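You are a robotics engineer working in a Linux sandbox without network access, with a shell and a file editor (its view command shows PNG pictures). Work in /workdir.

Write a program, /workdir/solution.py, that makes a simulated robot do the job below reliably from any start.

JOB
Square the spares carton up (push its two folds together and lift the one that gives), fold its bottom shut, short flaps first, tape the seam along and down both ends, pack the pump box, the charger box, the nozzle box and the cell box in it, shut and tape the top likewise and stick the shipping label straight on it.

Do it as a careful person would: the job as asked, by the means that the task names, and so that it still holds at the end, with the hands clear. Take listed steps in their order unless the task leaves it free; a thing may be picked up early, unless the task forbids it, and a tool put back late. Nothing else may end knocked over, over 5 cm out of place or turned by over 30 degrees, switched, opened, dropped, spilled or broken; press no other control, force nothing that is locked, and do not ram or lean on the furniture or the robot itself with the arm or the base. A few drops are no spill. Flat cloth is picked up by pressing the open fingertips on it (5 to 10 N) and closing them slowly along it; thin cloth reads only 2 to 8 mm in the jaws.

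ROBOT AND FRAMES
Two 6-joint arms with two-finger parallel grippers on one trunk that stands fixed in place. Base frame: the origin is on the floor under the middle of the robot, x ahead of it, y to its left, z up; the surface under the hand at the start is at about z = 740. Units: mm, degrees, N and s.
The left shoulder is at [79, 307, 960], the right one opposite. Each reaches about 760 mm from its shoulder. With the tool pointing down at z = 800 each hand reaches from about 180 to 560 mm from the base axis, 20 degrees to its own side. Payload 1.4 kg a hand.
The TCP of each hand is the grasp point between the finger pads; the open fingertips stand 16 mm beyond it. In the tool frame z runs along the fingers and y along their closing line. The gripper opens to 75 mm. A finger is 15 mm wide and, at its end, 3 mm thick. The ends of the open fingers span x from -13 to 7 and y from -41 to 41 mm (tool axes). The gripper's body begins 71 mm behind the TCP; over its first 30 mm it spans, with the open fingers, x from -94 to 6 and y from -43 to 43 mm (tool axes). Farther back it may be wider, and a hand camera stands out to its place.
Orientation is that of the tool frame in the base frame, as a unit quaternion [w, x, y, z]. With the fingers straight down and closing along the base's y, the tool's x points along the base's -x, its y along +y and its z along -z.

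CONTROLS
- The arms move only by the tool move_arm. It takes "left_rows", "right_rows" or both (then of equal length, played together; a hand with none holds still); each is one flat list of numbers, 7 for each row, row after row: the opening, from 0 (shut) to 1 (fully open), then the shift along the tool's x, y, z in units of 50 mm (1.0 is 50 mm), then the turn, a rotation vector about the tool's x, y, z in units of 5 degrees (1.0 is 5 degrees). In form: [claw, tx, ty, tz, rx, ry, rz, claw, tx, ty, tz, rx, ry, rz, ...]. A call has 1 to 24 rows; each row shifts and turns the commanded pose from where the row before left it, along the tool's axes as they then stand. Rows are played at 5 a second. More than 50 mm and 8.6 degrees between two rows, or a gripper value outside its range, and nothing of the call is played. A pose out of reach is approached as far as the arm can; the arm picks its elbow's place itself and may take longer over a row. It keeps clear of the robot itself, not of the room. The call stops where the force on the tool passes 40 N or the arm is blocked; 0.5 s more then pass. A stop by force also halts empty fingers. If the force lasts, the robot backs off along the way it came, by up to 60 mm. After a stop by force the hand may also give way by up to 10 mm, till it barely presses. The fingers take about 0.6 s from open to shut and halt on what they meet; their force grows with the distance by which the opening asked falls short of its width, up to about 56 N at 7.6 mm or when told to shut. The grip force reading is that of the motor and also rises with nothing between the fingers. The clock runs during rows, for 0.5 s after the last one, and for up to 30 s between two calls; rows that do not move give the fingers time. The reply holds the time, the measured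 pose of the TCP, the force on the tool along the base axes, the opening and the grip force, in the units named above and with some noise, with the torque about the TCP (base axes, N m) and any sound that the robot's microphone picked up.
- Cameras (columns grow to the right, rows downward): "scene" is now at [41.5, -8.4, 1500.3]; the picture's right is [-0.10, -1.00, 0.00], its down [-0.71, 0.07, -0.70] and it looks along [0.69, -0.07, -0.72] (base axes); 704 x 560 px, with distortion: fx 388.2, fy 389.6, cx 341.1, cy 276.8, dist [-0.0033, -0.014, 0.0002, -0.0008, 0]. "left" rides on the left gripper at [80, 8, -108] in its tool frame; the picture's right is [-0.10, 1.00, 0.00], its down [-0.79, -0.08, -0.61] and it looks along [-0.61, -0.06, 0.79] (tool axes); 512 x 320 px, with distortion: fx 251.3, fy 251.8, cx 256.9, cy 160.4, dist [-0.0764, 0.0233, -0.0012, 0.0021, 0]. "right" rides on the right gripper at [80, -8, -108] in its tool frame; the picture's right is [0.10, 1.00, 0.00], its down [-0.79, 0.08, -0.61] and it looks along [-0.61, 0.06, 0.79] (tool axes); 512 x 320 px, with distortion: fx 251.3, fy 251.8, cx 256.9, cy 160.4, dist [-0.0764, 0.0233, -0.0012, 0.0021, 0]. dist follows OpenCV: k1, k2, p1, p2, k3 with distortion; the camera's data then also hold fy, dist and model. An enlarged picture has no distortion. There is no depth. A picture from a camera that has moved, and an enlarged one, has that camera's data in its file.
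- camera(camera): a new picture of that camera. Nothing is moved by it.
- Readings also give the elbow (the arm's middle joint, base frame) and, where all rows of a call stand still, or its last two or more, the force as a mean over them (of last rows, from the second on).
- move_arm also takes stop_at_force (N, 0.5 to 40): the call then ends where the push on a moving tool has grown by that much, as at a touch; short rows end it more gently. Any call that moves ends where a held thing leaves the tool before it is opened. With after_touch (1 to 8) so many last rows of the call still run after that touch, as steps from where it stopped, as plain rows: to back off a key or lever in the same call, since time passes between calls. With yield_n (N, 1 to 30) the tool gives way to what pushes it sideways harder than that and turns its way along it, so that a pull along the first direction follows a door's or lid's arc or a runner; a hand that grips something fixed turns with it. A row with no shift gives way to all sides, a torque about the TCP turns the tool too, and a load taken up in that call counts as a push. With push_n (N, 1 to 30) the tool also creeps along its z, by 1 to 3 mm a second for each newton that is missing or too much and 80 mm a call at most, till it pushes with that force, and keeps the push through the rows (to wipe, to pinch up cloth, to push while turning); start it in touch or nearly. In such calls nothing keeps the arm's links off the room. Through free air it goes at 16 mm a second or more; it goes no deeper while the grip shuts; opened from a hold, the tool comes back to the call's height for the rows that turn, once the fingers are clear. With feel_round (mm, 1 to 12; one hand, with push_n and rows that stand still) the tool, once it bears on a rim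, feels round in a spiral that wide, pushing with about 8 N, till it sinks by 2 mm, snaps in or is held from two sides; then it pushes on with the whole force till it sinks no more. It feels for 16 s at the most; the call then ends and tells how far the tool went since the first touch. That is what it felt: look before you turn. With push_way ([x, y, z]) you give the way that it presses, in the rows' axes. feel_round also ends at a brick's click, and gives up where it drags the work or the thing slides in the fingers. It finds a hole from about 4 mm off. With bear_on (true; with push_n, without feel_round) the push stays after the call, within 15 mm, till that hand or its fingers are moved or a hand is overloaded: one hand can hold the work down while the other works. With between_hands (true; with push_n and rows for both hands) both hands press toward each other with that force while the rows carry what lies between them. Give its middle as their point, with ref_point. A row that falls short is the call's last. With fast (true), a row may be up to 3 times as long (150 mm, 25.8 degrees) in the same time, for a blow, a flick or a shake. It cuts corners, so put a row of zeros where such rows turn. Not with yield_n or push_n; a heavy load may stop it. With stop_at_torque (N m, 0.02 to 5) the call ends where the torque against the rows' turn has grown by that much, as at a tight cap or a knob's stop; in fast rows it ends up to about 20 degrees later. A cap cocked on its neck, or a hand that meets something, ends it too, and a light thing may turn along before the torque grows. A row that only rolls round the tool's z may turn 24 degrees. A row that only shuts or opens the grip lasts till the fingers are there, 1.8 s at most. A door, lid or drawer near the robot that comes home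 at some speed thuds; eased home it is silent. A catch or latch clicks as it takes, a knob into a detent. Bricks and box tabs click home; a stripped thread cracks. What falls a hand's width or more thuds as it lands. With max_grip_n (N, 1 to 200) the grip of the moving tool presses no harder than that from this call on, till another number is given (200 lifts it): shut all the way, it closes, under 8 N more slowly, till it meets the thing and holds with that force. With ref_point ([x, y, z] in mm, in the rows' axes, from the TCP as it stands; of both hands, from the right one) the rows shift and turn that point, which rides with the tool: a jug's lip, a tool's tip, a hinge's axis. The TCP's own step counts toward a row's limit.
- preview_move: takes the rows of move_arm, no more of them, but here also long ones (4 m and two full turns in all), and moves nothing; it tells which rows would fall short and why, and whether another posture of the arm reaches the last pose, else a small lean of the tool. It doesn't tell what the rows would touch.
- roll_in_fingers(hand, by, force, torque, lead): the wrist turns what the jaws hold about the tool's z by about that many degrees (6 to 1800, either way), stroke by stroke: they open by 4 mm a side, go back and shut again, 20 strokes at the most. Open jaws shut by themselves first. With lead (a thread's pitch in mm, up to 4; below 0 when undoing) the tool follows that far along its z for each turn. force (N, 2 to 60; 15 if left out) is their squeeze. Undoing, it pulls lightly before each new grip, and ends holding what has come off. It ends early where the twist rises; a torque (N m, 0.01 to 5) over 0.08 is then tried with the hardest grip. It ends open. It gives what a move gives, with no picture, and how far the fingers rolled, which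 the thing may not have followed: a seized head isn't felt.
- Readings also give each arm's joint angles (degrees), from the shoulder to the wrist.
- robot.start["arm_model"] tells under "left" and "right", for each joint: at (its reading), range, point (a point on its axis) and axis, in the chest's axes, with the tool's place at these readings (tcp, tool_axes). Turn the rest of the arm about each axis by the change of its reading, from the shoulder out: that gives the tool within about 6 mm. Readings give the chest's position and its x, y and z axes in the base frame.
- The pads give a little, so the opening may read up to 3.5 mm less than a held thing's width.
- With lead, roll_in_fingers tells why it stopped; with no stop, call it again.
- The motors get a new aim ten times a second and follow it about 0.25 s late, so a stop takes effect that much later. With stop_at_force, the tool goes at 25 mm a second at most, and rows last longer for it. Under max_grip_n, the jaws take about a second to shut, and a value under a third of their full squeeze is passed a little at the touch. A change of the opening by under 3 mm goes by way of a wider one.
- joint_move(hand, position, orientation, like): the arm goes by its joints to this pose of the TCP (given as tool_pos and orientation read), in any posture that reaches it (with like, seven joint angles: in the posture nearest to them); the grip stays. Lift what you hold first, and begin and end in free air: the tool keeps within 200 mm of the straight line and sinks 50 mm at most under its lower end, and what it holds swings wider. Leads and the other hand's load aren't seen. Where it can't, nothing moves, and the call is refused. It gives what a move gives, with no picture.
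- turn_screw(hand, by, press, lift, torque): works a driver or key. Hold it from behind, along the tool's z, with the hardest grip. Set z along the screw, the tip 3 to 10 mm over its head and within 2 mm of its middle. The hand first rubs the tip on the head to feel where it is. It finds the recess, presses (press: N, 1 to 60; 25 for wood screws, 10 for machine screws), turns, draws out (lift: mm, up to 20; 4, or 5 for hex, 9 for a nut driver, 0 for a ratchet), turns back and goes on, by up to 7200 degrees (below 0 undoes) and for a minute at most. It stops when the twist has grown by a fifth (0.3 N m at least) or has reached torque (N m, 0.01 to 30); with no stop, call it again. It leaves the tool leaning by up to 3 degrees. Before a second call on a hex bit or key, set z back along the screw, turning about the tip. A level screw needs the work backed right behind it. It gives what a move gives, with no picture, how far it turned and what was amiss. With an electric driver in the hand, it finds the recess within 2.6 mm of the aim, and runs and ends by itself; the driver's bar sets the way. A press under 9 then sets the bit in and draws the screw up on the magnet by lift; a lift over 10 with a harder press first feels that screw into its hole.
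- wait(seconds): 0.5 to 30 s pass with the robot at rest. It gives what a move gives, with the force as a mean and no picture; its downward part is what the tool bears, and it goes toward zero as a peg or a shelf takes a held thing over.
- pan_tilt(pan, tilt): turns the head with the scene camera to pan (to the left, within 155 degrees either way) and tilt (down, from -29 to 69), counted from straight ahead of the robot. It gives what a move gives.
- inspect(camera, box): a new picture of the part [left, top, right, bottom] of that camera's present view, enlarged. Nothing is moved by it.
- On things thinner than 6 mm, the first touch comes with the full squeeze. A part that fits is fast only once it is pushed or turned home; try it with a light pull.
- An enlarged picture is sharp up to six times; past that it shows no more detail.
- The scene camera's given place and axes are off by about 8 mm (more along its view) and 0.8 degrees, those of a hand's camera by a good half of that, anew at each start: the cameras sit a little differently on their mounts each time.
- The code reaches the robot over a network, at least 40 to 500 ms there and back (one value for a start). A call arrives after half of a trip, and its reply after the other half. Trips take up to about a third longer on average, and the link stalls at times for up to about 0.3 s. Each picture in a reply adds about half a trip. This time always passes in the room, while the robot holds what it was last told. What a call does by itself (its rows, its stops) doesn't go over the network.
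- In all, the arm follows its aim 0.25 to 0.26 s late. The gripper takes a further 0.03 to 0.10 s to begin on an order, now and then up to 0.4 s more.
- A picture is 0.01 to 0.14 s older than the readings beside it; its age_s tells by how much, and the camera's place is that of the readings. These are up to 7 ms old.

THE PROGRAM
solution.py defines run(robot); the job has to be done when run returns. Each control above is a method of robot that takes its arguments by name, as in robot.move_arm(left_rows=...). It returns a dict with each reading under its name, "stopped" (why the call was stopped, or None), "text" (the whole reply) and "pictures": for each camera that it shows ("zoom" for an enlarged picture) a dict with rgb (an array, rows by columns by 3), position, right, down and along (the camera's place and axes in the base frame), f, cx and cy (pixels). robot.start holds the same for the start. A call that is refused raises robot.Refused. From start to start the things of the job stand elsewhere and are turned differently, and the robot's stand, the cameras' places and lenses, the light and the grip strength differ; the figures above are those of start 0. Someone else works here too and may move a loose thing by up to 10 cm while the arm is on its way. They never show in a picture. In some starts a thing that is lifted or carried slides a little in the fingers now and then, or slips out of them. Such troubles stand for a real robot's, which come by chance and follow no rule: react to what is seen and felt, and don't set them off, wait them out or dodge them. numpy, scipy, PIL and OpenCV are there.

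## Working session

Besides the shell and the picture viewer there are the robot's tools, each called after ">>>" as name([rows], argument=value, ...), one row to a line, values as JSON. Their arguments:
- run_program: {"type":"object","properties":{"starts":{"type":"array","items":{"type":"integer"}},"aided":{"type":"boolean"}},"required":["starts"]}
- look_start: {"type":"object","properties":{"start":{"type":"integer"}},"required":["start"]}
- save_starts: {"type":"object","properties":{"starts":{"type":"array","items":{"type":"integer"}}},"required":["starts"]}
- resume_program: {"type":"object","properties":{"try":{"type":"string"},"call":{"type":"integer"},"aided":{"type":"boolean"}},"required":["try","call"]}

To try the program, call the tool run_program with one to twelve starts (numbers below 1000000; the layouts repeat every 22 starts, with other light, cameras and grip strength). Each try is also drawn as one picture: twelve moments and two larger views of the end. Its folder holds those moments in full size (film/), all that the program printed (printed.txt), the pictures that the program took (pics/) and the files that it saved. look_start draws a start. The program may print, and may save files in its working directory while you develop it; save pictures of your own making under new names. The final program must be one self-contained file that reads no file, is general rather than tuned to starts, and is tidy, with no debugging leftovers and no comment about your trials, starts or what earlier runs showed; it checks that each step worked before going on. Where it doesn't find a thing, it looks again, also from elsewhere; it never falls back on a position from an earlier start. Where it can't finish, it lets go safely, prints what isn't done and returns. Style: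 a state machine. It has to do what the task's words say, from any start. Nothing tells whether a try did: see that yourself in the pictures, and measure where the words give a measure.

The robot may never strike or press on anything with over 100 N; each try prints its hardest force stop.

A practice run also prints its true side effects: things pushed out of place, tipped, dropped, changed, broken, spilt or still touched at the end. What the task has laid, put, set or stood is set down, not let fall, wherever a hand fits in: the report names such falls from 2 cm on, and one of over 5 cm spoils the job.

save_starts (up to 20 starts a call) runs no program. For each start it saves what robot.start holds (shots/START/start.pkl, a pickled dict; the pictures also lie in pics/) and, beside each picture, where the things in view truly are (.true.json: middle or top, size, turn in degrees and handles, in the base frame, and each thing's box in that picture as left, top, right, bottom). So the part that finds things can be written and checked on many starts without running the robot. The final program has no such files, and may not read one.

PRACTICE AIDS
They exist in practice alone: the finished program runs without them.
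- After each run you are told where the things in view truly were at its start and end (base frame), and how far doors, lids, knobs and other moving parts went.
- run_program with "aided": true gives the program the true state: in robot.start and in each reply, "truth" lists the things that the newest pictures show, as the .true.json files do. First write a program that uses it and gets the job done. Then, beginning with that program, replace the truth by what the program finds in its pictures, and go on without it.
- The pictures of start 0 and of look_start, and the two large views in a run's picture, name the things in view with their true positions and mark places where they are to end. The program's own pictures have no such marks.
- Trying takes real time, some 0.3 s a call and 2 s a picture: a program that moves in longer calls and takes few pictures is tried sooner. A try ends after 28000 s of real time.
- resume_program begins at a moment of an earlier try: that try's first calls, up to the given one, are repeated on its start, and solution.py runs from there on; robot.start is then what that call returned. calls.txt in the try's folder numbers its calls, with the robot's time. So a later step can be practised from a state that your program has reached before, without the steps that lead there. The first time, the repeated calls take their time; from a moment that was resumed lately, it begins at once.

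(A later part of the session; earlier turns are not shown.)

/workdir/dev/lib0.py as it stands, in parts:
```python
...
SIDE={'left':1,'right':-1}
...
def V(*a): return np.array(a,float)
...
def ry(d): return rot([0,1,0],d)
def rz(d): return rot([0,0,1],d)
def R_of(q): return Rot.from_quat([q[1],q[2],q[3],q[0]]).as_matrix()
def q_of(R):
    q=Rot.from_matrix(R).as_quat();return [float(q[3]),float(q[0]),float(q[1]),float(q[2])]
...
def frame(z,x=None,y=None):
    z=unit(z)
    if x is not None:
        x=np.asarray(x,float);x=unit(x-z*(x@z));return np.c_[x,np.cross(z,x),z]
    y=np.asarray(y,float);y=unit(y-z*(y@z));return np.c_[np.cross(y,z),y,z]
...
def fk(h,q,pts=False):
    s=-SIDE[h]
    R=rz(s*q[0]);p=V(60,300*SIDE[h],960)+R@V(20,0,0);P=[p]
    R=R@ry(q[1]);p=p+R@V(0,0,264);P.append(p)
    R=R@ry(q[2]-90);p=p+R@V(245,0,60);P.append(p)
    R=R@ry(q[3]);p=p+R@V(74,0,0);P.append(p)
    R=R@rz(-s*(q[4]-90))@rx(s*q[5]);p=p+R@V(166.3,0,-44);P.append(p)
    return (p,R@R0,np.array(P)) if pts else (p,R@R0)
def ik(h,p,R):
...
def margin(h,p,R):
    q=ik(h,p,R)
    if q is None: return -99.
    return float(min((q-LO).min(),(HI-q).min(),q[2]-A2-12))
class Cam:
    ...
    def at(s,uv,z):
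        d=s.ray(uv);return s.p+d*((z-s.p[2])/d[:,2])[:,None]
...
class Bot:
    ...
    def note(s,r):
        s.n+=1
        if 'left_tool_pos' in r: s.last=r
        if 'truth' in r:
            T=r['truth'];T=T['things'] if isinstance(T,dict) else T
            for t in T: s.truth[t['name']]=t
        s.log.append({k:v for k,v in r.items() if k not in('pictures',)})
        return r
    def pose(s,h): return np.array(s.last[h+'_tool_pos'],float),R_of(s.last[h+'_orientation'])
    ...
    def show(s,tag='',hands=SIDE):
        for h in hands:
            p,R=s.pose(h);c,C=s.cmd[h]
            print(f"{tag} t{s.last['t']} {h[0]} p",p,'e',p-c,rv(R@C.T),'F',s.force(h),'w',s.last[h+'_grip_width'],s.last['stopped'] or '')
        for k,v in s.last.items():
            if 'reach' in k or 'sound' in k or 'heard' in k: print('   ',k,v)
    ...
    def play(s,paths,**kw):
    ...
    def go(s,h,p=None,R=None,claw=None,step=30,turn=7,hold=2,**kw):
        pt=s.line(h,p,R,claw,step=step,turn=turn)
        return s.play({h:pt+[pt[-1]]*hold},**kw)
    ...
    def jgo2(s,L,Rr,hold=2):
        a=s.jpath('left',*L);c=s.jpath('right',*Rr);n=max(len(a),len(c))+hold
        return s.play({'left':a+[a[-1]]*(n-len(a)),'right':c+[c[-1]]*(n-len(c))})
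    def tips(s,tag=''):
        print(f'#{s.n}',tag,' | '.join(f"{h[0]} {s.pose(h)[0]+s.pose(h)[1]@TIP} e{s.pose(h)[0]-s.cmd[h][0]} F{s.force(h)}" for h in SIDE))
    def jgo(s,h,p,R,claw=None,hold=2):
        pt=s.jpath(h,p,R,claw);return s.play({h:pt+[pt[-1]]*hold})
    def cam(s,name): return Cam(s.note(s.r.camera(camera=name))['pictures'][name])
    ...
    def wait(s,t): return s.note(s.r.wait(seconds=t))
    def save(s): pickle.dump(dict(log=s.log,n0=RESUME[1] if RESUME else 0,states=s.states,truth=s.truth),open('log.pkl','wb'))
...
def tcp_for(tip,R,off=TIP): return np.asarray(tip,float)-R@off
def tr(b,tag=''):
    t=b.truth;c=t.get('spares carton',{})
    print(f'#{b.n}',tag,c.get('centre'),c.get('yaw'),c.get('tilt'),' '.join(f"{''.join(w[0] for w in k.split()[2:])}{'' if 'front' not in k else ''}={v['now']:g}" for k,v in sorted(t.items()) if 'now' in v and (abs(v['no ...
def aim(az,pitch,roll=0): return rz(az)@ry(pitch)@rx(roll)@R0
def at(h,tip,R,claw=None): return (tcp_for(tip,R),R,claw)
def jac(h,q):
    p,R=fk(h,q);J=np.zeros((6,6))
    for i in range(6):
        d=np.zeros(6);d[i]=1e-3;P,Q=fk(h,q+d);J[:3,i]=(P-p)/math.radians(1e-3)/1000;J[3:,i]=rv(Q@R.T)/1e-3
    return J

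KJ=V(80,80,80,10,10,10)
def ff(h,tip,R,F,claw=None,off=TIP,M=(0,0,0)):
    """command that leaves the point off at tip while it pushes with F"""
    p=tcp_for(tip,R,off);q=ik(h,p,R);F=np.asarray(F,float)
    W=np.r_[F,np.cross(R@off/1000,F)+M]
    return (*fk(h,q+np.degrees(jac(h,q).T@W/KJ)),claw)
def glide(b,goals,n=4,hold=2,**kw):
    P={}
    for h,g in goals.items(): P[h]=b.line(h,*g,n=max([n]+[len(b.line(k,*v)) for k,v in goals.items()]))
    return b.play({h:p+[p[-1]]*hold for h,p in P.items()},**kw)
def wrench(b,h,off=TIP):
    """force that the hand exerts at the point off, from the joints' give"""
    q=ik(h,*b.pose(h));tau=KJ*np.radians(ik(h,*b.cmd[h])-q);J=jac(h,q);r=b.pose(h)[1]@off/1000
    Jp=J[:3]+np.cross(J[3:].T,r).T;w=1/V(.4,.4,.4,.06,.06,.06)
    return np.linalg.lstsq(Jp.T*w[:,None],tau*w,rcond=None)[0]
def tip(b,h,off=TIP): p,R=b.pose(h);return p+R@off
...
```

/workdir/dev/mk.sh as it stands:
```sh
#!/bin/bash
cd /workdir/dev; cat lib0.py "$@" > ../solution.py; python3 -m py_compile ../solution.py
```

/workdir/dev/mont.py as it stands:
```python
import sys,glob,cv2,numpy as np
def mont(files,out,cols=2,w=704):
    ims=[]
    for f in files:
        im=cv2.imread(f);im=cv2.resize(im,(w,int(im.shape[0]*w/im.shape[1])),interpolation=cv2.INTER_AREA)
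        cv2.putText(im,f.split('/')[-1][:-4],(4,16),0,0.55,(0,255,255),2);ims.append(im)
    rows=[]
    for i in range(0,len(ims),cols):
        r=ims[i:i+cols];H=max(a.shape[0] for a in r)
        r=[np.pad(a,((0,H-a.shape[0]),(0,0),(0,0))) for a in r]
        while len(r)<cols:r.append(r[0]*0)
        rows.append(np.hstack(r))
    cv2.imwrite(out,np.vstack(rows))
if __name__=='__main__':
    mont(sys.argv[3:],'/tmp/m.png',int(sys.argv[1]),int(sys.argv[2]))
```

```bash
cd /workdir; cat > dev/t5.py <<'EOF'
import json,glob,pickle
for s in range(22):
    T={}
    for f in glob.glob(f'shots/{s}/pics/*.true.json'):
        for t in json.load(open(f))['things']: T[t['name']]=t
    f=lambda n:(lambda t:'%4d %4d %4d'%(t['centre'][0],t['centre'][1],t.get('yaw',0)) if t else '     -        ')(T.get(n))
    print('%2d'%s,'|'.join(f(n) for n in ('spares carton','red tape gun','carton leaflet','shipping label','pump box','charger box','nozzle box','cell box')))
EOF
python3 dev/t5.py
```

```text
 0  475 -250  -90|     -        |     -        | 715  -40  -90| 453   39  179| 632   42 -110| 601  -76 -162| 438  -69   41
 1  366  -72  -78|     -        |     -        | 683  115  -83| 389  134   94| 487  114 -169| 482  202  139| 303  222  156
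 2  475 -200  -90|     -        |     -        | 715   10  -90| 365   12  -88| 526  -37 -163| 481   88   75| 428  -34  -80
 3  475 -200  -90|     -        |     -        | 715   10  -90| 365   12  -88| 609   28   12| 499   85  136| 581  108  103
 4  346 -161  -79|     -        | 635 -226  -91| 610  112 -112| 272   39  -68| 419  122  -94| 417   27   23| 304  132    8
 5  476 -155  -78|     -        |     -        | 789  113  -88| 446   77 -155| 613   42 -143| 620  143 -100| 541  159  -22
 6  518 -122  -94|     -        |     -        | 745  181  -97| 439   80   39| 633  194  -26| 587   93   65| 483  203   35
 7  485 -156  -90|     -        |     -        | 703  136 -119| 362  126  -85| 546  121  160| 429   11  168| 443  107  118
 8  404 -274  -86|     -        |     -        | 731   32  -89| 347  -13   74| 539  -60  -71| 573   29  173| 432  -56   47
 9      -        |     -        |     -        | 773   66  -94| 515  -22   -8| 648  -14   31| 414   59  -49| 587   92 -128
10      -        |     -        |     -        | 708  193  -88| 433  227 -172| 617  149  107| 447   84  -84| 374   46   -9
11  446  -67  -93|     -        |     -        | 677  198  -91| 380  151  -86| 372  266  177| 568  101   37| 487  194  -74
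12  497  -66  -93|     -        |     -        | 714  208  -80| 363  169  -81| 581  155  156| 454  225   50| 429  115  -75
13  475 -150  -90|     -        |     -        | 715   60  -90| 458   46 -168| 600  108  -92| 491  140 -174| 398  154  172
14      -        |     -        |     -        | 715   60  -90| 415   69  -79| 602   46  127| 491   30   74| 488  152   69
15  475 -200  -90|     -        |     -        | 715   10  -90| 365   12  -88| 568  108   78| 623    2  -68| 437   34  118
16  475 -200  -90|     -        |     -        | 715   10  -90| 369   65   38| 505  108   38| 580  -51    1| 604   51 -140
17  328 -101  -90|     -        | 629 -168  -92| 609  188  -85| 280  138 -121| 456   62  167| 468  203  171| 380  177   54
18  425  -50  -90|     -        |     -        | 665  160  -90| 311  191   59| 534  256   55| 419  256  120| 472  149 -112
19  425 -200  -90|     -        |     -        | 665   10  -90| 318  107  148| 556  -24 -179| 468   -1  -90| 390   12  -95
20  476 -236  -88|     -        |     -        | 654   93  -99| 367  -11  -69| 395   98  -12| 549   91  108| 529  -37 -131
21  525 -100  -90|     -        |     -        | 765  110  -90| 388  175  -94| 671  106 -120| 568  151   22| 504   62  119
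```

```bash
cd /workdir/dev; cat > e4.py <<'EOF'
RESUME=('015_start18',29)
RL=frame([0.3,-0.45,-0.85],y=[0,1,0]);RR=frame([0.2,0.55,-0.85],y=[0,1,0])
def cs(t): return math.cos(math.radians(t)),math.sin(math.radians(t))
def run(robot):
    b=Bot(robot)
    X=398;yl=61-80;yr=-349-80
    b.go('right',*at('right',[X,-400,900],RR,0))
    b.go('left',*at('left',[X,yl,743],RL,0),step=10);tr(b)
    A=lambda p:aim(-65,p,90)
    print(ik('left',tcp_for([X,yl,745],A(32)),A(32)),ik('left',tcp_for([X,yl,790],A(15)),A(15)))
    b.go('left',*at('left',[X,yl+15,830],RL,0));b.jgo('left',*at('left',[X,yl+15,830],A(35),0));b.go('left',*at('left',[X,yl,746],A(35),0));tr(b)
    def arc(t,r=158): return V(X,yr+170-r*math.cos(math.radians(t)),744+r*math.sin(math.radians(t)))
    b.go('right',*at('right',arc(30,200),RR,0));b.go('right',*at('right',arc(20,165),RR,0))
    def sweep(a,c): b.play({'right':[at('right',arc(t),RR,0) for t in list(np.linspace(a,c,int(abs(a-c)/4)+1))+[c]*3]});print(wrench(b,'right'),end='');tr(b,c)
    sweep(20,60);sweep(60,90);sweep(90,100);b.cam('scene');sweep(100,110)
    for t,z,p in ((118,765,25),(126,785,15),(134,800,12),(142,810,12)):
        glide(b,{'left':at('left',[X,yl,z],A(p),0),'right':at('right',arc(t),RR,0)},n=5,hold=3);print(wrench(b,'right'),end='');tr(b,t)
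    b.cam('scene')
    sweep(142,50);b.wait(5);tr(b)
    b.cam('scene')
    b.save()
EOF
./mk.sh lib1.py e4.py
```

```text
(no output)
```

>>> resume_program(try="015_start18", call=29, aided=true)

```text
start 18: the program ran to its end; ended at 160 s after 22 calls; force stops 0; side effects: none; picture: runs/021_start18/film.png
truly, at the start (base frame, mm): spares carton middle [425.0, -50.0, 742.0], turned -90.0 degrees; pump box middle [311.0, 191.0, 757.0], turned 59.0 degrees; spares carton inside top [380.0, -50.0, 828.0], turned -90.0 degrees; charger box middle [534.0, 256.0, 757.0], turned 55.0 degrees; nozzle box middle [419.0, 256.0, 754.0], turned 120.0 degrees; cell box middle [472.0, 149.0, 751.0], turned -112.0 degrees; shipping label middle [665.0, 160.0, 815.0], turned -90.0 degrees; spares carton front bottom flap middle [331.0, -50.0, 742.0], turned to 0.0 degrees (shut 90.0, open 0.0); spares carton left bottom flap middle [335.0, -15.0, 749.0], turned to 0.0 degrees (shut 90.0, open 0.0); spares carton back bottom flap middle [331.0, -220.0, 752.0], turned to 0.0 degrees (shut 90.0, open 0.0); spares carton left wall middle [425.0, -15.0, 749.0], turned to 2.0 degrees (shut 90.0, open 0.0); spares carton back wall middle [425.0, -220.0, 752.0], turned to 178.0 degrees (shut 90.0, open 0.0); spares carton front top flap middle [519.0, -50.0, 742.0], turned to 0.0 degrees (shut 90.0, open 0.0); spares carton left top flap middle [515.0, -15.0, 749.0], turned to 0.0 degrees (shut 90.0, open 0.0); spares carton back top flap middle [519.0, -220.0, 752.0], turned to 0.0 degrees (shut 90.0, open 0.0); folded teal t-shirt middle [307.0, 496.0, 769.0], turned -89.0 degrees
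truly, at the end (base frame, mm): spares carton middle [425.0, -151.0, 742.0], turned -81.0 degrees; charger box middle [534.0, 256.0, 757.0], turned 55.0 degrees; cell box middle [472.0, 149.0, 751.0], turned -112.0 degrees; shipping label middle [665.0, 160.0, 815.0], turned -90.0 degrees; spares carton left wall middle [405.0, -29.0, 829.0], turned to 90.7 degrees (shut 90.0, open 0.0); spares carton left bottom flap middle [317.0, -45.0, 829.0], turned to 1.3 degrees (shut 90.0, open 0.0); spares carton right bottom flap middle [356.0, -284.0, 829.0], turned to -0.1 degrees (shut 90.0, open 0.0); spares carton left top flap middle [494.0, -15.0, 829.0], turned to 0.9 degrees (shut 90.0, open 0.0); spares carton right wall middle [445.0, -270.0, 829.0], turned to 90.7 degrees (shut 90.0, open 0.0); spares carton right top flap middle [534.0, -255.0, 829.0], turned to -0.0 degrees (shut 90.0, open 0.0); red tape gun middle [494.0, -456.0, 769.0], turned 10.0 degrees; spares carton front bottom flap middle [333.0, -166.0, 742.0], turned to 0.9 degrees (shut 90.0, open 0.0); spares carton back wall middle [425.0, -148.0, 915.0], turned to 89.3 degrees (shut 90.0, open 0.0); spares carton back bottom flap middle [332.0, -164.0, 916.0], turned to -1.1 degrees (shut 90.0, open 0.0); spares carton back top flap middle [518.0, -133.0, 915.0], turned to 0.1 degrees (shut 90.0, open 0.0); carton leaflet middle [690.0, -134.0, 873.0], turned -90.0 degrees
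truly, parts that move: spares carton front bottom flap turns from 90 (shut) to 0 (open) degrees: 0 at the start, 0 to 1.1 on the way, 0.9 at the end; spares carton left bottom flap turns from 90 (shut) to 0 (open) degrees: 0 at the start, 0 to 7.8 on the way, 1.3 at the end; spares carton back bottom flap turns from 90 (shut) to 0 (open) degrees: 0 at the start, -4.2 to 0 on the way, -1.1 at the end; spares carton left wall turns from 90 (shut) to 0 (open) degrees: 2 at the start, 2 to 135 on the way, 90.7 at the end; spares carton back wall turns from 90 (shut) to 0 (open) degrees: 178 at the start, 45 to 178 on the way, 89.3 at the end; spares carton front top flap turns from 90 (shut) to 0 (open) degrees: 0 at the start, 0 to 3.3 on the way, 0.4 at the end; spares carton left top flap turns from 90 (shut) to 0 (open) degrees: 0 at the start, 0 to 0.9 on the way, 0.9 at the end; spares carton back top flap turns from 90 (shut) to 0 (open) degrees: 0 at the start, 0 to 0.1 on the way, 0.1 at the end
#31  [396.0, -134.0, 742.0] -93.0 0 bw=148.9 fbf=1 lw=31.1 rw=31.1
[  40.1   48.6  139.1  -63.2   69.1 -103.8] [ 38.3  55.5 143.3 -92.1  64.3 -97.4]
#35  [396.0, -134.0, 742.0] -93.0 0 bw=149.2 fbf=1 lw=30.8 rw=30.8
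[-0.2  0.1  1.4]#38 60 [396.0, -136.0, 742.0] -93.0 0 bw=119.4 fbf=1 lw=60.6 rw=60.6
[-0.4  1.   0.7]#39 90 [395.0, -139.0, 742.0] -94.0 0 bw=90.5 fbf=1 lbf=2.4 lw=89.5 rw=89.5
[-0.5  1.1  0.8]#40 100 [408.0, -139.0, 743.0] -87.0 1 bw=81.2 fbf=1 lbf=3.1 lw=98.8 rw=98.8
[-0.5  1.5  0.2]#42 110 [424.0, -136.0, 742.0] -80.0 1 bw=69.5 fbf=1 lbf=5.6 lw=110.5 rw=110.5
[-0.2  1.5 -1. ]#43 118 [422.0, -133.0, 745.0] -78.0 2 bw=60.8 fbf=1 lbf=3.1 lw=119.2 rw=119.2
  !! margin left -4.9 [392.4  -4.6 789.1]
[-0.1  1.8 -1.2]#44 126 [425.0, -136.0, 755.0] -77.0 5 bw=47.1 fbf=1 ftf=1 lbf=2.3 lw=132.9 rw=132.9
  !! margin left -8.7 [392.3  -4.4 803.3]
[ 0.9  5.2 -6.2]#45 134 [430.0, -126.0, 753.0] -76.0 5 bbf=-2.4 bw=45 fbf=1 ftf=2.4 lbf=5.3 lw=135 rw=135
  !! margin left -8.3 [392.3  -4.4 813.3]
[  3.1   9.7 -13.6]#46 142 [433.0, -117.0, 751.0] -74.0 5 bbf=-4.2 bw=45 fbf=1 ftf=3.3 lbf=7.8 lw=135 rw=135
[ 0.  -0.1  0.8]#49 50 [425.0, -151.0, 742.0] -81.0 0 bbf=-1.1 bw=89.3 lbf=1.3 lw=90.7 rw=90.7
#50  [425.0, -151.0, 742.0] -81.0 0 bbf=-1.1 bw=89.3 lbf=1.3 lw=90.7 rw=90.7
```

```bash
cd /workdir; python3 dev/mont.py 3 640 $(ls runs/021_start18/pics/*.png | tail -n 3)
```

```text
(no output)
```

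View /tmp/m.png

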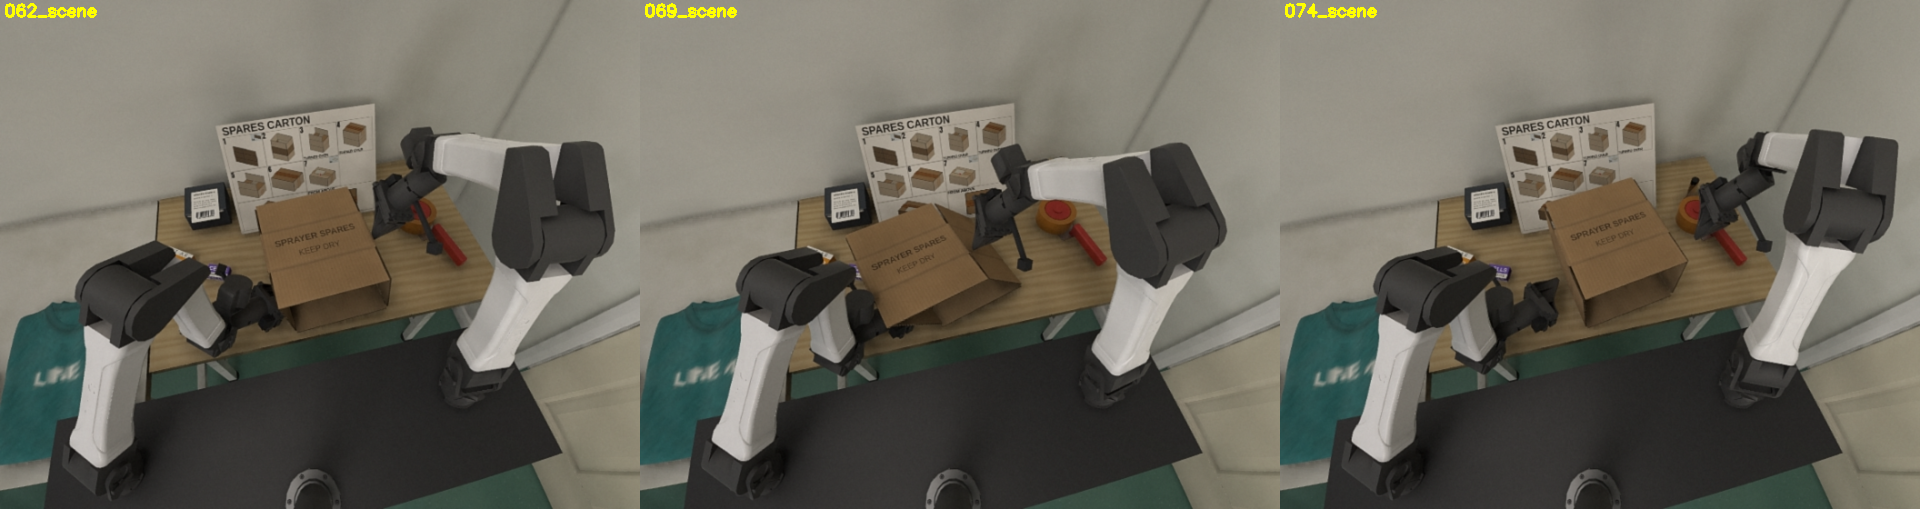

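```bash
cd /workdir/dev
cat > lib2.py <<'EOF'
def cs(t): return math.cos(math.radians(t)),math.sin(math.radians(t))
def seg(a,b,n,r0,r1=None):
    t=np.linspace(0,1,n)[:,None];return np.c_[V(*a)*(1-t)+V(*b)*t,np.linspace(r0,r0 if r1 is None else r1,n)]
def hand_balls(h,w):
    """spheres (x,y,z,r) in the tool frame; the last 14 mm of the fingers are left out"""
    B=[]
    for s in (-1,1):
        for a,c in (((6,2),(6,-58)),((-19,2),(-65,-45)),((-65,-45),(-90,-58)),((-6,2),(-44,-58))):
            for out in (0,1):
                y=lambda z:s*(w/2+out*(3+(16-z)*0.31))
                B.append(seg((a[0],y(a[1]),a[1]),(c[0],y(c[1]),c[1]),4,0))
        for x in (-4,-30,-58,-84):
            for z in (-68,-91): B.append([[x,s*35,z,10],[x,0,z,10]])
    B+=[seg((-44,0,-110),(-44,0,-166),3,34),seg((0,0,-118),(60,8*SIDE[h],-118),4,7),[[82,8*SIDE[h],-116,18]]]
    return np.vstack(B)
_HB={}
def balls(h,p,R,w):
    k=(h,round(w))
    if k not in _HB: _HB[k]=hand_balls(h,w)
    B=_HB[k];q=ik(h,p,R);P=fk(h,q,True)[2]
    return np.vstack([np.c_[B[:,:3]@R.T+p,B[:,3]],seg(P[3],P[2],3,36),seg(P[2],P[1],6,40,45)])
def box_gap(B,box):
    c,R,half=box;d=np.abs((B[:,:3]-c)@R)-half
    return float((np.linalg.norm(np.maximum(d,0),axis=1)+np.minimum(d.max(1),0)-B[:,3]).min())
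def pair_gap(A,B): return float((np.linalg.norm(A[:,None,:3]-B[None,:,:3],axis=2)-A[:,None,3]-B[None,:,3]).min())
I3=np.eye(3)
DECK=(V(-100,0,600),I3,V(260,440,293));TABLE=(V(600,0,700),I3,V(420,1200,40))
def quality(h,p,R,w,obs,cap=15):
    m=margin(h,p,R)
    if m<-20: return m
    B=balls(h,p,R,w)
    return min(m,cap,box_gap(B,DECK)-12,box_gap(B,TABLE)+3,*[box_gap(B,o) for o in obs])
def carton_now(b):
    """centre and axes (bottom->top, towards left end, third) from the truth"""
    t=b.truth;g=lambda n:V(*t['spares carton'+n]['centre'])
    return g,t
EOF
cat > t6.py <<'EOF'
exec(open('lib0.py').read());exec(open('lib1.py').read());exec(open('lib2.py').read())
# turn90: left hand, line vertical (a=0) -> horizontal (a=90)
def left_R(a,lean,sgn):
    z=V(math.cos(math.radians(lean)),-math.sin(math.radians(lean)),0);return ry(a)@frame(z,y=[0,0,sgn])
for C in ((400,-150),(400,-280),(330,-150),(480,-280)):
  print(C)
  for sgn in (1,-1):
    for a in (-90,-45,0,45,90):
        z={0:835,45:920,90:876}[abs(a)];out=[]
        for lean in (40,50,60,70,80,90,100,110,120,130):
            R=left_R(a,lean,sgn);tp=V(C[0],C[1]+122,z)
            out.append(round(quality('left',tcp_for(tp,R),R,50,[(V(*C,z),ry(a),V(137,122,87)),(V(C[0],C[1]+350,757),I3,V(200,150,17))],30)))
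        print('  sgn',sgn,'a',a,out)
  for a in (0,90):
    best=[]
    for az in range(30,130,10):
      for p in range(20,70,10):
        for r in (-90,-60,-30,0,30,60,90):
            R=aim(az,p,r);best.append((min(round(quality('right',tcp_for(V(C[0],C[1]-122,z),R),R,0,[(V(*C,z),I3,V(200,118,200))],30)) for z in (790,835,920)),az,p,r))
  print(sorted(best)[::-1][:6])
EOF
python3 t6.py
```

```text
(400, -150)
  sgn 1 a -90 [-51, -53, -52, -46, -41, -62, -39, -23, -13, -8]
  sgn 1 a -45 [-51, -49, -44, -37, -25, -17, -40, -47, -19, -6]
  sgn 1 a 0 [-22, -25, -25, -23, -20, -15, -9, -2, -45, -99]
  sgn 1 a 45 [-21, -1, 3, 7, 11, 8, -22, -58, -76, -81]
  sgn 1 a 90 [-21, -1, 3, 7, 11, 1, -27, -48, -60, -65]
  sgn -1 a -90 [-67, -65, -60, -48, -27, 1, 11, 7, 3, -1]
  sgn -1 a -45 [-53, -46, -37, -25, -8, 14, 11, 7, 3, -3]
  sgn -1 a 0 [-24, -21, -16, -11, -4, 2, 9, -1, -99, -99]
  sgn -1 a 45 [4, 5, 5, 2, -4, -17, -42, -49, -54, -99]
  sgn -1 a 90 [-6, -8, -13, -23, -39, -62, -41, -46, -52, -53]
[(12, 70, 20, 90), (12, 70, 20, 60), (11, 80, 30, 90), (11, 70, 30, 60), (10, 80, 30, 60), (10, 70, 30, 90)]
(400, -280)
  sgn 1 a -90 [-99, -30, -34, -41, -50, -62, -50, -39, -31, -25]
  sgn 1 a -45 [-28, -26, -22, -15, -11, -17, -28, -45, -57, -36]
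  sgn 1 a 0 [-21, -5, -3, -3, -2, 1, 6, 10, 3, -99]
  sgn 1 a 45 [-21, -1, 3, 7, 11, 14, 3, -17, -36, -44]
  sgn 1 a 90 [-21, -1, 3, 7, 11, 1, -21, -22, -34, -40]
  sgn -1 a -90 [-42, -40, -34, -22, -21, 1, 11, 7, 3, -1]
  sgn -1 a -45 [-32, -26, -17, -6, 8, 14, 11, 7, 3, -99]
  sgn -1 a 0 [-3, -2, 0, 4, 9, 11, 11, 7, 2, -99]
  sgn -1 a 45 [-5, -3, -3, -5, -10, -17, -29, -46, -57, -99]
  sgn -1 a 90 [-22, -25, -31, -39, -50, -62, -50, -41, -34, -30]
[(8, 60, 30, 90), (8, 60, 30, 60), (8, 50, 30, 30), (8, 50, 20, 90), (8, 50, 20, 30), (7, 60, 40, 60)]
(330, -150)
  sgn 1 a -90 [-64, -64, -62, -55, -45, -62, -44, -29, -20, -15]
  sgn 1 a -45 [-61, -59, -56, -49, -37, -17, -34, -60, -31, -14]
  sgn 1 a 0 [-31, -36, -38, -38, -35, -29, -23, -16, -27, -35]
  sgn 1 a 45 [-21, -1, 3, 7, 11, -1, -28, -60, -82, -91]
  sgn 1 a 90 [-21, -1, 3, 7, 11, -5, -37, -58, -70, -76]
  sgn -1 a -90 [-79, -76, -70, -58, -37, -5, 11, 7, 3, -1]
  sgn -1 a -45 [-65, -58, -49, -35, -18, 7, 11, 7, 3, -1]
  sgn -1 a 0 [-38, -36, -31, -25, -18, -11, -4, 2, -56, -99]
  sgn -1 a 45 [-1, 1, 1, -1, -6, -17, -36, -60, -66, -70]
  sgn -1 a 90 [-13, -15, -20, -29, -44, -62, -45, -55, -62, -64]
[(12, 70, 20, 90), (12, 70, 20, 60), (11, 80, 30, 90), (11, 70, 30, 60), (10, 90, 40, 90), (10, 80, 30, 60)]
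(480, -280)
  sgn 1 a -90 [-99, -99, -99, -37, -48, -62, -47, -34, -25, -19]
  sgn 1 a -45 [-52, -34, -13, -6, -10, -17, -31, -53, -45, -99]
  sgn 1 a 0 [-21, -1, 3, 7, 10, 11, 10, 10, -2, -99]
  sgn 1 a 45 [-21, -1, 3, 7, 11, 14, 12, -9, -20, -99]
  sgn 1 a 90 [-99, -1, 3, 7, 11, 1, -21, -31, -45, -21]
  sgn -1 a -90 [-99, -21, -45, -31, -21, 1, 11, 7, 3, -1]
  sgn -1 a -45 [-20, -14, -6, 5, 13, 14, 11, 7, -99, -99]
  sgn -1 a 0 [4, 6, 9, 10, 10, 11, 11, -99, -99, -99]
  sgn -1 a 45 [0, 0, -1, -3, -8, -17, -32, -99, -99, -99]
  sgn -1 a 90 [-16, -19, -25, -34, -47, -62, -48, -37, -99, -99]
[(8, 60, 20, 30), (8, 50, 30, 30), (8, 50, 20, 90), (8, 50, 20, 30), (7, 50, 20, 60), (6, 60, 20, 90)]
```

```bash
cd /workdir/dev; cat > t6.py <<'EOF'
exec(open('lib0.py').read());exec(open('lib1.py').read());exec(open('lib2.py').read())
def hand_R(h,a,lean,sgn):
    z=V(math.cos(math.radians(lean)),-SIDE[h]*math.sin(math.radians(lean)),0);return ry(a)@frame(z,y=[0,0,sgn])
for C in ((400,-150),(400,-280),(330,-150),(480,-280),(400,-220)):
 for h in ('left','right'):
  res=[]
  for sgn in (1,-1):
    for a0 in range(-60,91,10):
        ms=[];ls=[]
        for da,z in ((0,835),(0,876),(30,930),(60,930),(90,876),(90,810)):
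            out=[]
            for lean in (40,50,60,70,80,90,100,110):
                R=hand_R(h,a0+da,lean,sgn);tp=V(C[0],C[1]+122*SIDE[h],z)
                out.append((round(quality(h,tcp_for(tp,R),R,50,[(V(*C,z),I3,V(200,102,200)),(V(C[0],C[1]+350,757),I3,V(200,150,17))],30)),lean))
            ms.append(max(out)[0]);ls.append(max(out)[1])
        res.append((min(ms),sgn,a0,ls))
  print(C,h,sorted(res)[::-1][:4])
EOF
python3 t6.py
```

```text
(400, -150) left [(19, 1, 40, [60, 70, 80, 70, 60, 50]), (18, 1, 30, [50, 60, 80, 70, 60, 50]), (8, 1, 60, [60, 80, 70, 60, 80, 60]), (8, 1, 50, [70, 70, 80, 70, 60, 60])]
(400, -150) right [(11, 1, 10, [50, 50, 50, 50, 40, 40]), (4, 1, 20, [40, 40, 50, 40, 40, 40]), (-1, -1, 20, [50, 50, 50, 50, 40, 50]), (-3, -1, 10, [70, 70, 40, 50, 50, 50])]
(400, -280) left [(19, 1, 30, [60, 70, 80, 80, 80, 50]), (15, 1, 20, [60, 60, 80, 80, 70, 50]), (10, 1, 0, [110, 110, 80, 80, 70, 50]), (8, 1, 70, [60, 80, 80, 80, 80, 60])]
(400, -280) right [(-6, 1, 10, [50, 50, 40, 40, 40, 40]), (-12, 1, 0, [40, 40, 40, 40, 40, 40]), (-16, 1, 20, [50, 50, 40, 40, 40, 40]), (-27, -1, 20, [70, 60, 40, 40, 40, 40])]
(330, -150) left [(19, 1, 50, [60, 60, 80, 70, 50, 50]), (16, 1, 40, [50, 60, 80, 80, 60, 50]), (15, 1, 60, [60, 70, 80, 70, 80, 50]), (8, 1, 70, [60, 70, 80, 60, 80, 60])]
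(330, -150) right [(10, 1, 20, [70, 60, 50, 40, 40, 40]), (3, 1, 30, [70, 40, 50, 40, 50, 40]), (3, 1, 10, [60, 60, 40, 50, 40, 50]), (-1, -1, 10, [70, 70, 40, 40, 50, 50])]
(480, -280) left [(11, 1, 10, [50, 60, 90, 90, 70, 60]), (11, 1, 0, [90, 100, 80, 90, 70, 50]), (10, 1, 20, [60, 70, 90, 90, 70, 60]), (2, 1, -10, [90, 90, 80, 90, 80, 50])]
(480, -280) right [(-12, 1, 0, [40, 40, 40, 40, 40, 40]), (-13, -1, 0, [50, 50, 40, 40, 40, 40]), (-38, 1, -10, [40, 40, 40, 40, 40, 40]), (-51, -1, -10, [70, 40, 40, 40, 40, 40])]
(400, -220) left [(19, 1, 40, [60, 70, 80, 80, 80, 50]), (19, 1, 30, [50, 60, 80, 80, 80, 50]), (8, 1, 70, [60, 80, 80, 90, 80, 60]), (8, 1, 60, [60, 80, 80, 80, 80, 60])]
(400, -220) right [(4, 1, 10, [40, 40, 50, 40, 40, 40]), (-6, 1, 20, [40, 40, 50, 40, 40, 40]), (-10, -1, 20, [40, 40, 40, 40, 40, 40]), (-11, -1, 10, [60, 40, 40, 40, 40, 40])]
```

```bash
cd /workdir/dev; cat >> lib2.py <<'EOF'
def pinch_R(a,lean=65): return ry(a)@frame(V(math.cos(math.radians(lean)),-math.sin(math.radians(lean)),0),y=[0,0,1])
def tr2(b,tag=''):
    t=b.truth;g=lambda n:V(*t['spares carton '+n]['centre']) if 'spares carton '+n in t else V(0,0,0)
    f=t['spares carton'];print(f'#{b.n}',tag,'front',f['centre'],f['yaw'],f['tilt'],'L',g('left wall'),'R',g('right wall'),' '.join(f"{''.join(w[0] for w in k.split()[2:])}={v['now']:g}" for k,v in sorted(t.items()) if 'now' in v and abs(v['now'])>1.5))
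EOF
cat > e5.py <<'EOF'
RESUME=('021_start18',50)
def run(robot):
    b=Bot(robot)
    C=V(425,-150,829);Y=rz(9);RR=aim(60,35,50);w=0.65
    def cmds(C,Y,a,F,gap=0):
        n=Y[:,1]
        return {'left':ff('left',C+n*(122+gap),Y@pinch_R(35+a),-F*n,w),'right':ff('right',C-n*(122+gap),RR,F*n,0)}
    b.go('left',b.cmd['left'][0]+V(0,30,70))
    c=cmds(C+V(0,0,60),Y,0,0,50);b.jgo2(c['left'],c['right'])
    glide(b,cmds(C,Y,0,0,20));glide(b,cmds(C,Y,0,7),n=6);b.tips();tr2(b);b.cam('scene')
    for a in (0,15,30,45,60,75,90):
        c,s=cs(a);C=V(400,-150,740+137*s+87*c+25);Y=rz(9*(1-a/90))
        glide(b,cmds(C,Y,a,7),n=4);print(wrench(b,'left'),wrench(b,'right'),end='');tr2(b,a)
    b.cam('scene')
    glide(b,cmds(C-V(0,0,30),Y,90,7),n=6);tr2(b)
    glide(b,cmds(C-V(0,0,30),Y,90,0,30),n=6);b.cam('scene');tr2(b)
    b.save()
EOF
./mk.sh lib1.py lib2.py e5.py
```

```text
(no output)
```

>>> resume_program(try="021_start18", call=50, aided=true)

```text
start 18: the program ran to its end; ended at 185 s after 16 calls; force stops 0; side effects: none; picture: runs/022_start18/film.png
truly, at the start (base frame, mm): spares carton middle [425.0, -50.0, 742.0], turned -90.0 degrees; pump box middle [311.0, 191.0, 757.0], turned 59.0 degrees; spares carton inside top [380.0, -50.0, 828.0], turned -90.0 degrees; charger box middle [534.0, 256.0, 757.0], turned 55.0 degrees; nozzle box middle [419.0, 256.0, 754.0], turned 120.0 degrees; cell box middle [472.0, 149.0, 751.0], turned -112.0 degrees; shipping label middle [665.0, 160.0, 815.0], turned -90.0 degrees; spares carton front bottom flap middle [331.0, -50.0, 742.0], turned to 0.0 degrees (shut 90.0, open 0.0); spares carton left bottom flap middle [335.0, -15.0, 749.0], turned to 0.0 degrees (shut 90.0, open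 0.0); spares carton back bottom flap middle [331.0, -220.0, 752.0], turned to 0.0 degrees (shut 90.0, open 0.0); spares carton left wall middle [425.0, -15.0, 749.0], turned to 2.0 degrees (shut 90.0, open 0.0); spares carton back wall middle [425.0, -220.0, 752.0], turned to 178.0 degrees (shut 90.0, open 0.0); spares carton front top flap middle [519.0, -50.0, 742.0], turned to 0.0 degrees (shut 90.0, open 0.0); spares carton left top flap middle [515.0, -15.0, 749.0], turned to 0.0 degrees (shut 90.0, open 0.0); spares carton back top flap middle [519.0, -220.0, 752.0], turned to 0.0 degrees (shut 90.0, open 0.0); folded teal t-shirt middle [307.0, 496.0, 769.0], turned -89.0 degrees
truly, at the end (base frame, mm): spares carton middle [319.0, -152.0, 876.0], turned -85.0 degrees; pump box middle [311.0, 191.0, 757.0], turned 59.0 degrees; spares carton inside top [405.0, -144.0, 921.0], turned -85.0 degrees; charger box middle [534.0, 256.0, 757.0], turned 55.0 degrees; nozzle box middle [419.0, 256.0, 754.0], turned 120.0 degrees; cell box middle [472.0, 149.0, 751.0], turned -112.0 degrees; shipping label middle [665.0, 160.0, 815.0], turned -90.0 degrees; spares carton right wall middle [416.0, -273.0, 876.0], turned to 84.7 degrees (shut 90.0, open 0.0); spares carton left wall middle [395.0, -30.0, 876.0], turned to 84.7 degrees (shut 90.0, open 0.0); spares carton right top flap middle [416.0, -273.0, 787.0], turned to -0.0 degrees (shut 90.0, open 0.0); spares carton left top flap middle [395.0, -31.0, 787.0], turned to 0.9 degrees (shut 90.0, open 0.0); spares carton right bottom flap middle [416.0, -273.0, 966.0], turned to -0.1 degrees (shut 90.0, open 0.0); spares carton left bottom flap middle [395.0, -31.0, 966.0], turned to 1.2 degrees (shut 90.0,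 open 0.0); spares carton back wall middle [492.0, -152.0, 876.0], turned to 95.3 degrees (shut 90.0, open 0.0); spares carton front top flap middle [319.0, -151.0, 783.0], turned to 0.7 degrees (shut 90.0, open 0.0); spares carton front bottom flap middle [319.0, -151.0, 970.0], turned to 0.9 degrees (shut 90.0, open 0.0)
truly, parts that move: spares carton front bottom flap turns from 90 (shut) to 0 (open) degrees: 0 at the start, 0 to 1.1 on the way, 0.9 at the end; spares carton left bottom flap turns from 90 (shut) to 0 (open) degrees: 0 at the start, 0 to 7.8 on the way, 1.2 at the end; spares carton back bottom flap turns from 90 (shut) to 0 (open) degrees: 0 at the start, -4.2 to 0 on the way, -1.1 at the end; spares carton left wall turns from 90 (shut) to 0 (open) degrees: 2 at the start, 2 to 135 on the way, 84.7 at the end; spares carton back wall turns from 90 (shut) to 0 (open) degrees: 178 at the start, 45 to 178 on the way, 95.3 at the end; spares carton front top flap turns from 90 (shut) to 0 (open) degrees: 0 at the start, 0 to 0.9 on the way, 0.7 at the end; spares carton left top flap turns from 90 (shut) to 0 (open) degrees: 0 at the start, 0 to 0.9 on the way, 0.9 at the end; spares carton back top flap turns from 90 (shut) to 0 (open) degrees: 0 at the start, 0 to 0.1 on the way, 0.1 at the end
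  !! margin left -3.5 [392.3  25.6 883.3]
#54  l [407.5 -38.1 832.5] e[ 10.9  15.8 -17.3] F[-3.9 10.5  3.7] | r [ 452.8 -276.8  829.6] e[ 26.  -33.4  -6.4] F[ 2.8 -9.4 -1.7]
#54  front [431.0, -145.0, 742.0] -78.0 0 L [408. -34. 828.] R [ 457. -273.  828.] bw=96.4 lw=83.6 rw=83.6
[-10.4   6.   13. ] [-2.8  5.6  1.8]#56 0 front [401.0, -137.0, 753.0] -79.0 5 L [381. -29. 829.] R [ 428. -267.  848.] bw=102.6 lw=77.4 rw=77.4
[-7.1  5.2 14.5] [-2.6  5.7  2. ]#57 15 front [378.0, -140.0, 784.0] -78.0 15 L [376. -30. 856.] R [ 425. -268.  878.] bw=104.4 lw=75.6 rw=75.6
[-2.  -0.1 11.3] [-2.9  5.6  2. ]#58 30 front [359.0, -145.0, 813.0] -78.0 28 L [376. -32. 879.] R [ 424. -270.  900.] bw=104.3 lw=75.7 rw=75.7
[ 1.8 -5.7  7. ] [-3.   5.7  2.1]#59 45 front [341.0, -150.0, 842.0] -79.0 43 L [377. -33. 899.] R [ 424. -272.  911.] bw=101.6 lw=78.4 rw=78.4
[ 2.7 -7.   5.3] [-3.3  6.1  1.9]#60 60 front [328.0, -154.0, 864.0] -80.0 57 L [382. -34. 909.] R [ 422. -274.  911.] bw=99 lw=81 rw=81
[ 3.6 -9.   3.7] [-2.4  6.9  1.3]#61 75 front [321.0, -155.0, 878.0] -83.0 72 L [389. -34. 907.] R [ 418. -275.  903.] bw=96 lw=84 rw=84
[ 3.  -9.2  2.4] [-1.1  7.8  1.2]#62 90 front [317.0, -155.0, 882.0] -87.0 86 L [398. -33. 894.] R [ 409. -276.  882.] bw=92.5 lw=87.5 rw=87.5
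#64  front [319.0, -157.0, 876.0] -85.0 90 L [396. -33. 876.] R [ 416. -276.  876.] bw=93.2 lw=86.8 rw=86.8
#66  front [319.0, -152.0, 876.0] -85.0 90 L [395. -30. 876.] R [ 416. -273.  876.] bw=95.3 lw=84.7 rw=84.7
```

```bash
cd /workdir; python3 dev/mont.py 3 640 $(ls runs/022_start18/pics/*.png | tail -n 3)
```

```text
(no output)
```

View /tmp/m.png

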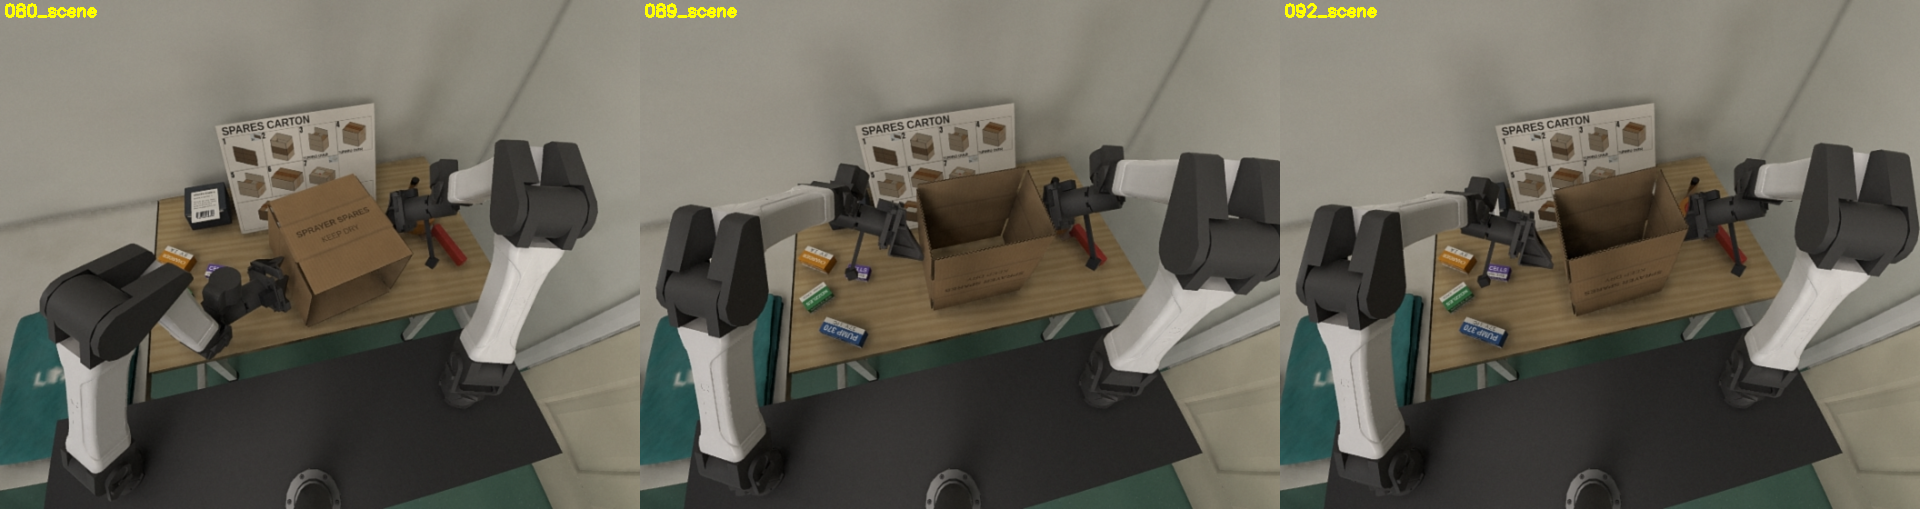

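```bash
cd /workdir/dev; cat > t7.py <<'EOF'
import sys
exec(open('lib0.py').read())
d=pickle.load(open(f'../runs/{sys.argv[1]}/log.pkl','rb'))
for i,r in enumerate(d['log']):
    n=d['n0']+i
    if n not in d['states'] or 'left_tool_pos' not in r: continue
    o=[]
    for h in SIDE:
        p,R=V(*r[h+'_tool_pos']),R_of(r[h+'_orientation']);q=ik(h,p,R);qc=ik(h,*d['states'][n][0][h])
        W=-np.r_[r.get(h+'_mean force',r[h+'_contact_force']),r[h+'_wrist_torque']]
        qe=q+np.degrees(jac(h,q).T@W/KJ);o.append(f'{qe-qc} {fk(h,qe)[0]-fk(h,qc)[0]}')
    print(n,' | '.join(o))
EOF
python3 t7.py 021_start18 | tail -12; python3 t7.py 022_start18
```

```text
36 [ 0.  -0.   0.3  1.3 -0.5  0.1] [-5.3  2.1 -5.6] | [-0.  -0.2 -0.2 -3.3  0.2 -0.3] [11.5 -8.4 -2.1]
37 [-0.2  0.1  0.3  1.4  0.2  0.3] [-3.1  5.1 -6.8] | [ 0.1  0.1  0.  -0.4  0.2 -0.2] [ 0.7 -0.4 -1.7]
38 [ 0.1  0.1  0.2  0.9  0.1 -0.1] [-3.   2.  -4.3] | [ 0.2  0.6  0.1  2.1 -1.   0.7] [-7.5  7.3  0. ]
39 [0.3 0.4 0.3 1.9 0.2 0.5] [ -7.3   4.6 -11. ] | [ 0.4  0.7  0.2  3.4 -1.2  0.6] [-14.5   7.6  -0.9]
40 [0.  0.2 0.3 1.7 0.8 0.5] [-3.8  6.1 -9.1] | [ 0.3  0.5  0.6  3.8 -1.8  0.5] [-18.1   8.1  -1.1]
42 [0.1 0.3 0.2 2.  0.6 0.7] [ -4.9   6.3 -10.5] | [ 0.4  0.9  0.3  3.8 -0.5  0.3] [-18.    3.5  -4.9]
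43 [0.2 0.3 0.2 1.7 0.7 0. ] [-3.9  3.8 -9.6] | [ 0.1  0.4  0.1  1.5  0.1 -0. ] [-6.8 -0.2 -2.8]
44 [ 0.4 -2.2 -0.   7.4  1.3 -0.8] [ -1.2   1.7 -12.6] | [ 0.2  0.3 -0.5 -0.3 -0.4  0.2] [2.7 2.9 1. ]
45 [ 0.  -4.7 -1.1  5.1  0.9 -2.6] [12.6 -7.1 20.8] | [ 0.   0.1 -0.6 -0.5 -0.   0. ] [5.  1.2 2.3]
46 [ 0.3 -3.7 -1.4  2.6  0.8 -2.4] [11.3 -9.1 24.6] | [ 0.   0.3 -0.3  1.   0.2 -0.3] [-2.  -0.7 -1. ]
48 [ 0.  -3.  -1.1  3.   0.6 -3.1] [ 9.4 -5.6 16.3] | [ 0.3  0.1 -0.3 -4.3  0.6  0. ] [16.5 -7.4 -3.3]
49 [ 0.1 -3.2 -1.4  1.7 -0.2 -3.3] [  9.5 -10.1  25.7] | [ 0.2 -0.2 -0.2 -2.4  0.8  0.1] [ 8.9 -5.3 -1.4]
51 [ 0.8 -3.5 -2.9  6.1  1.7 -2.2] [11.5 -9.4 16.5] | [ 0.2  0.  -0.2 -2.1  0.6  0. ] [ 7.9 -4.2 -2. ]
52 [ 1.1 -2.5 -4.3  4.9 -0.1 -2.4] [ 10.7 -17.1  24.4] | [ 0.5  0.6  0.2  2.3 -0.6  0.7] [-8.1  8.8 -2. ]
53 [ 0.4 -2.3 -1.7 10.9 -0.1 -1.4] [ -3.2  -1.  -16.4] | [ 0.2  0.4 -0.4  0.8  0.2 -0. ] [-1.2  1.4 -1.3]
54 [ 0.4 -1.7 -2.4  7.6  0.3 -1.2] [ 3.7 -6.6 -4.7] | [ 0.5  0.1  0.3  1.9 -2.9  1.2] [-8.5 10.6  5.9]
56 [ 0.3 -2.2 -3.3  4.6  0.2 -1.8] [ 10.3 -11.9  17.1] | [ 0.3  0.6  0.4  2.3 -0.4  0.5] [-10.7   5.9  -2.8]
57 [ 0.3 -0.1 -5.1  3.1  2.2 -2.1] [ 20.7 -11.6  22.8] | [ 0.1  0.2 -0.2  0.  -0.4  0.5] [0.7 1.3 1. ]
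58 [ 1.   1.6 -5.8  3.1  2.3 -1.6] [ 17.7 -15.3  16.1] | [ 0.1  0.1 -0.2 -0.1 -0.4  0.2] [1.3 1.1 1.4]
59 [ 1.1  2.6 -6.3  3.   3.6 -2. ] [ 22.2 -13.7  10.8] | [ 0.3  0.5 -0.5 -0.1 -1.2  0.5] [2.2 3.2 2.3]
60 [ 0.8  2.7 -6.1  1.6  4.7 -1.5] [ 27.5 -11.6   7.1] | [ 0.3  0.4  0.1  0.7 -0.8  1.1] [-3.1  4.4  0.1]
61 [ 0.4  3.  -7.1  0.8  5.1 -1.9] [ 35.  -11.3   6.1] | [ 0.3  0.6  0.   1.3 -0.3  0.7] [-4.5  3.9 -1.4]
62 [ 0.1  2.6 -6.6  0.4  4.5 -0.5] [30.3 -8.1  1.2] | [ 0.3  0.4 -0.1  0.3  0.9 -0.1] [-0.6 -0.1 -3.3]
64 [ 1.4  2.6 -4.8  6.4  3.4  0.2] [-1.2 -6.6 -9. ] | [ 0.3  0.1 -0.4 -0.9  1.2 -0.3] [ 4.6 -2.2 -1.9]
65 [ 0.8  2.6 -5.4  4.3  2.8  0.2] [ 8.3 -5.1 -3.6] | [-0.3 -0.1 -1.2 -5.1  2.  -0.3] [ 21.  -15.6   0.7]
```

```bash
cd /workdir/dev
cat >> lib2.py <<'EOF'
def sync(b,h,p=None,R=None):
    if p is None: p,R=b.pose(h)
    q=ik(h,p,R);r=b.note(b.r.joint_move(hand=h,position=[float(v) for v in p],orientation=q_of(R),like=[float(v) for v in np.insert(q,2,0)]))
    b.cmd[h]=(p,R);b.states[b.n]=(dict(b.cmd),dict(b.claw));b.show('sync',[h])
EOF
cat > e6.py <<'EOF'
RESUME=('022_start18',66)
def run(robot):
    b=Bot(robot);sync(b,'left')
    L=V(395,-30,905);RL=pinch_R(90,60)
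    glide(b,{'left':at('left',L+V(0,25,0),RL,0.65)});glide(b,{'left':at('left',L+V(0,3,0),RL,0.65)});b.tips()
    H=V(426,-273,923);R=frame([0.3,0.15,-0.94],x=[0,1,0])
    def on(phi,r=62,off=8): c,s=cs(phi);return H+V(0,r*s-off*c,r*c+off*s)
    b.go('right',b.cmd['right'][0]+V(0,-30,100));b.jgo('right',*at('right',on(0,off=30),R,0))
    for phi in (0,8,16,24,32,45,60,75,90,105,120,135,145):
        glide(b,{'right':at('right',on(phi,r=62 if phi<80 else 52),R,0)},n=3);print(tip(b,'right'),wrench(b,'right'),end='');tr2(b,phi)
        if phi==135: b.cam('scene')
    b.go('right',*at('right',H+V(0,40,100),R,0));b.wait(3);tr2(b)
    b.cam('scene')
    b.save()
EOF
./mk.sh lib1.py lib2.py e6.py
```

```text
(no output)
```

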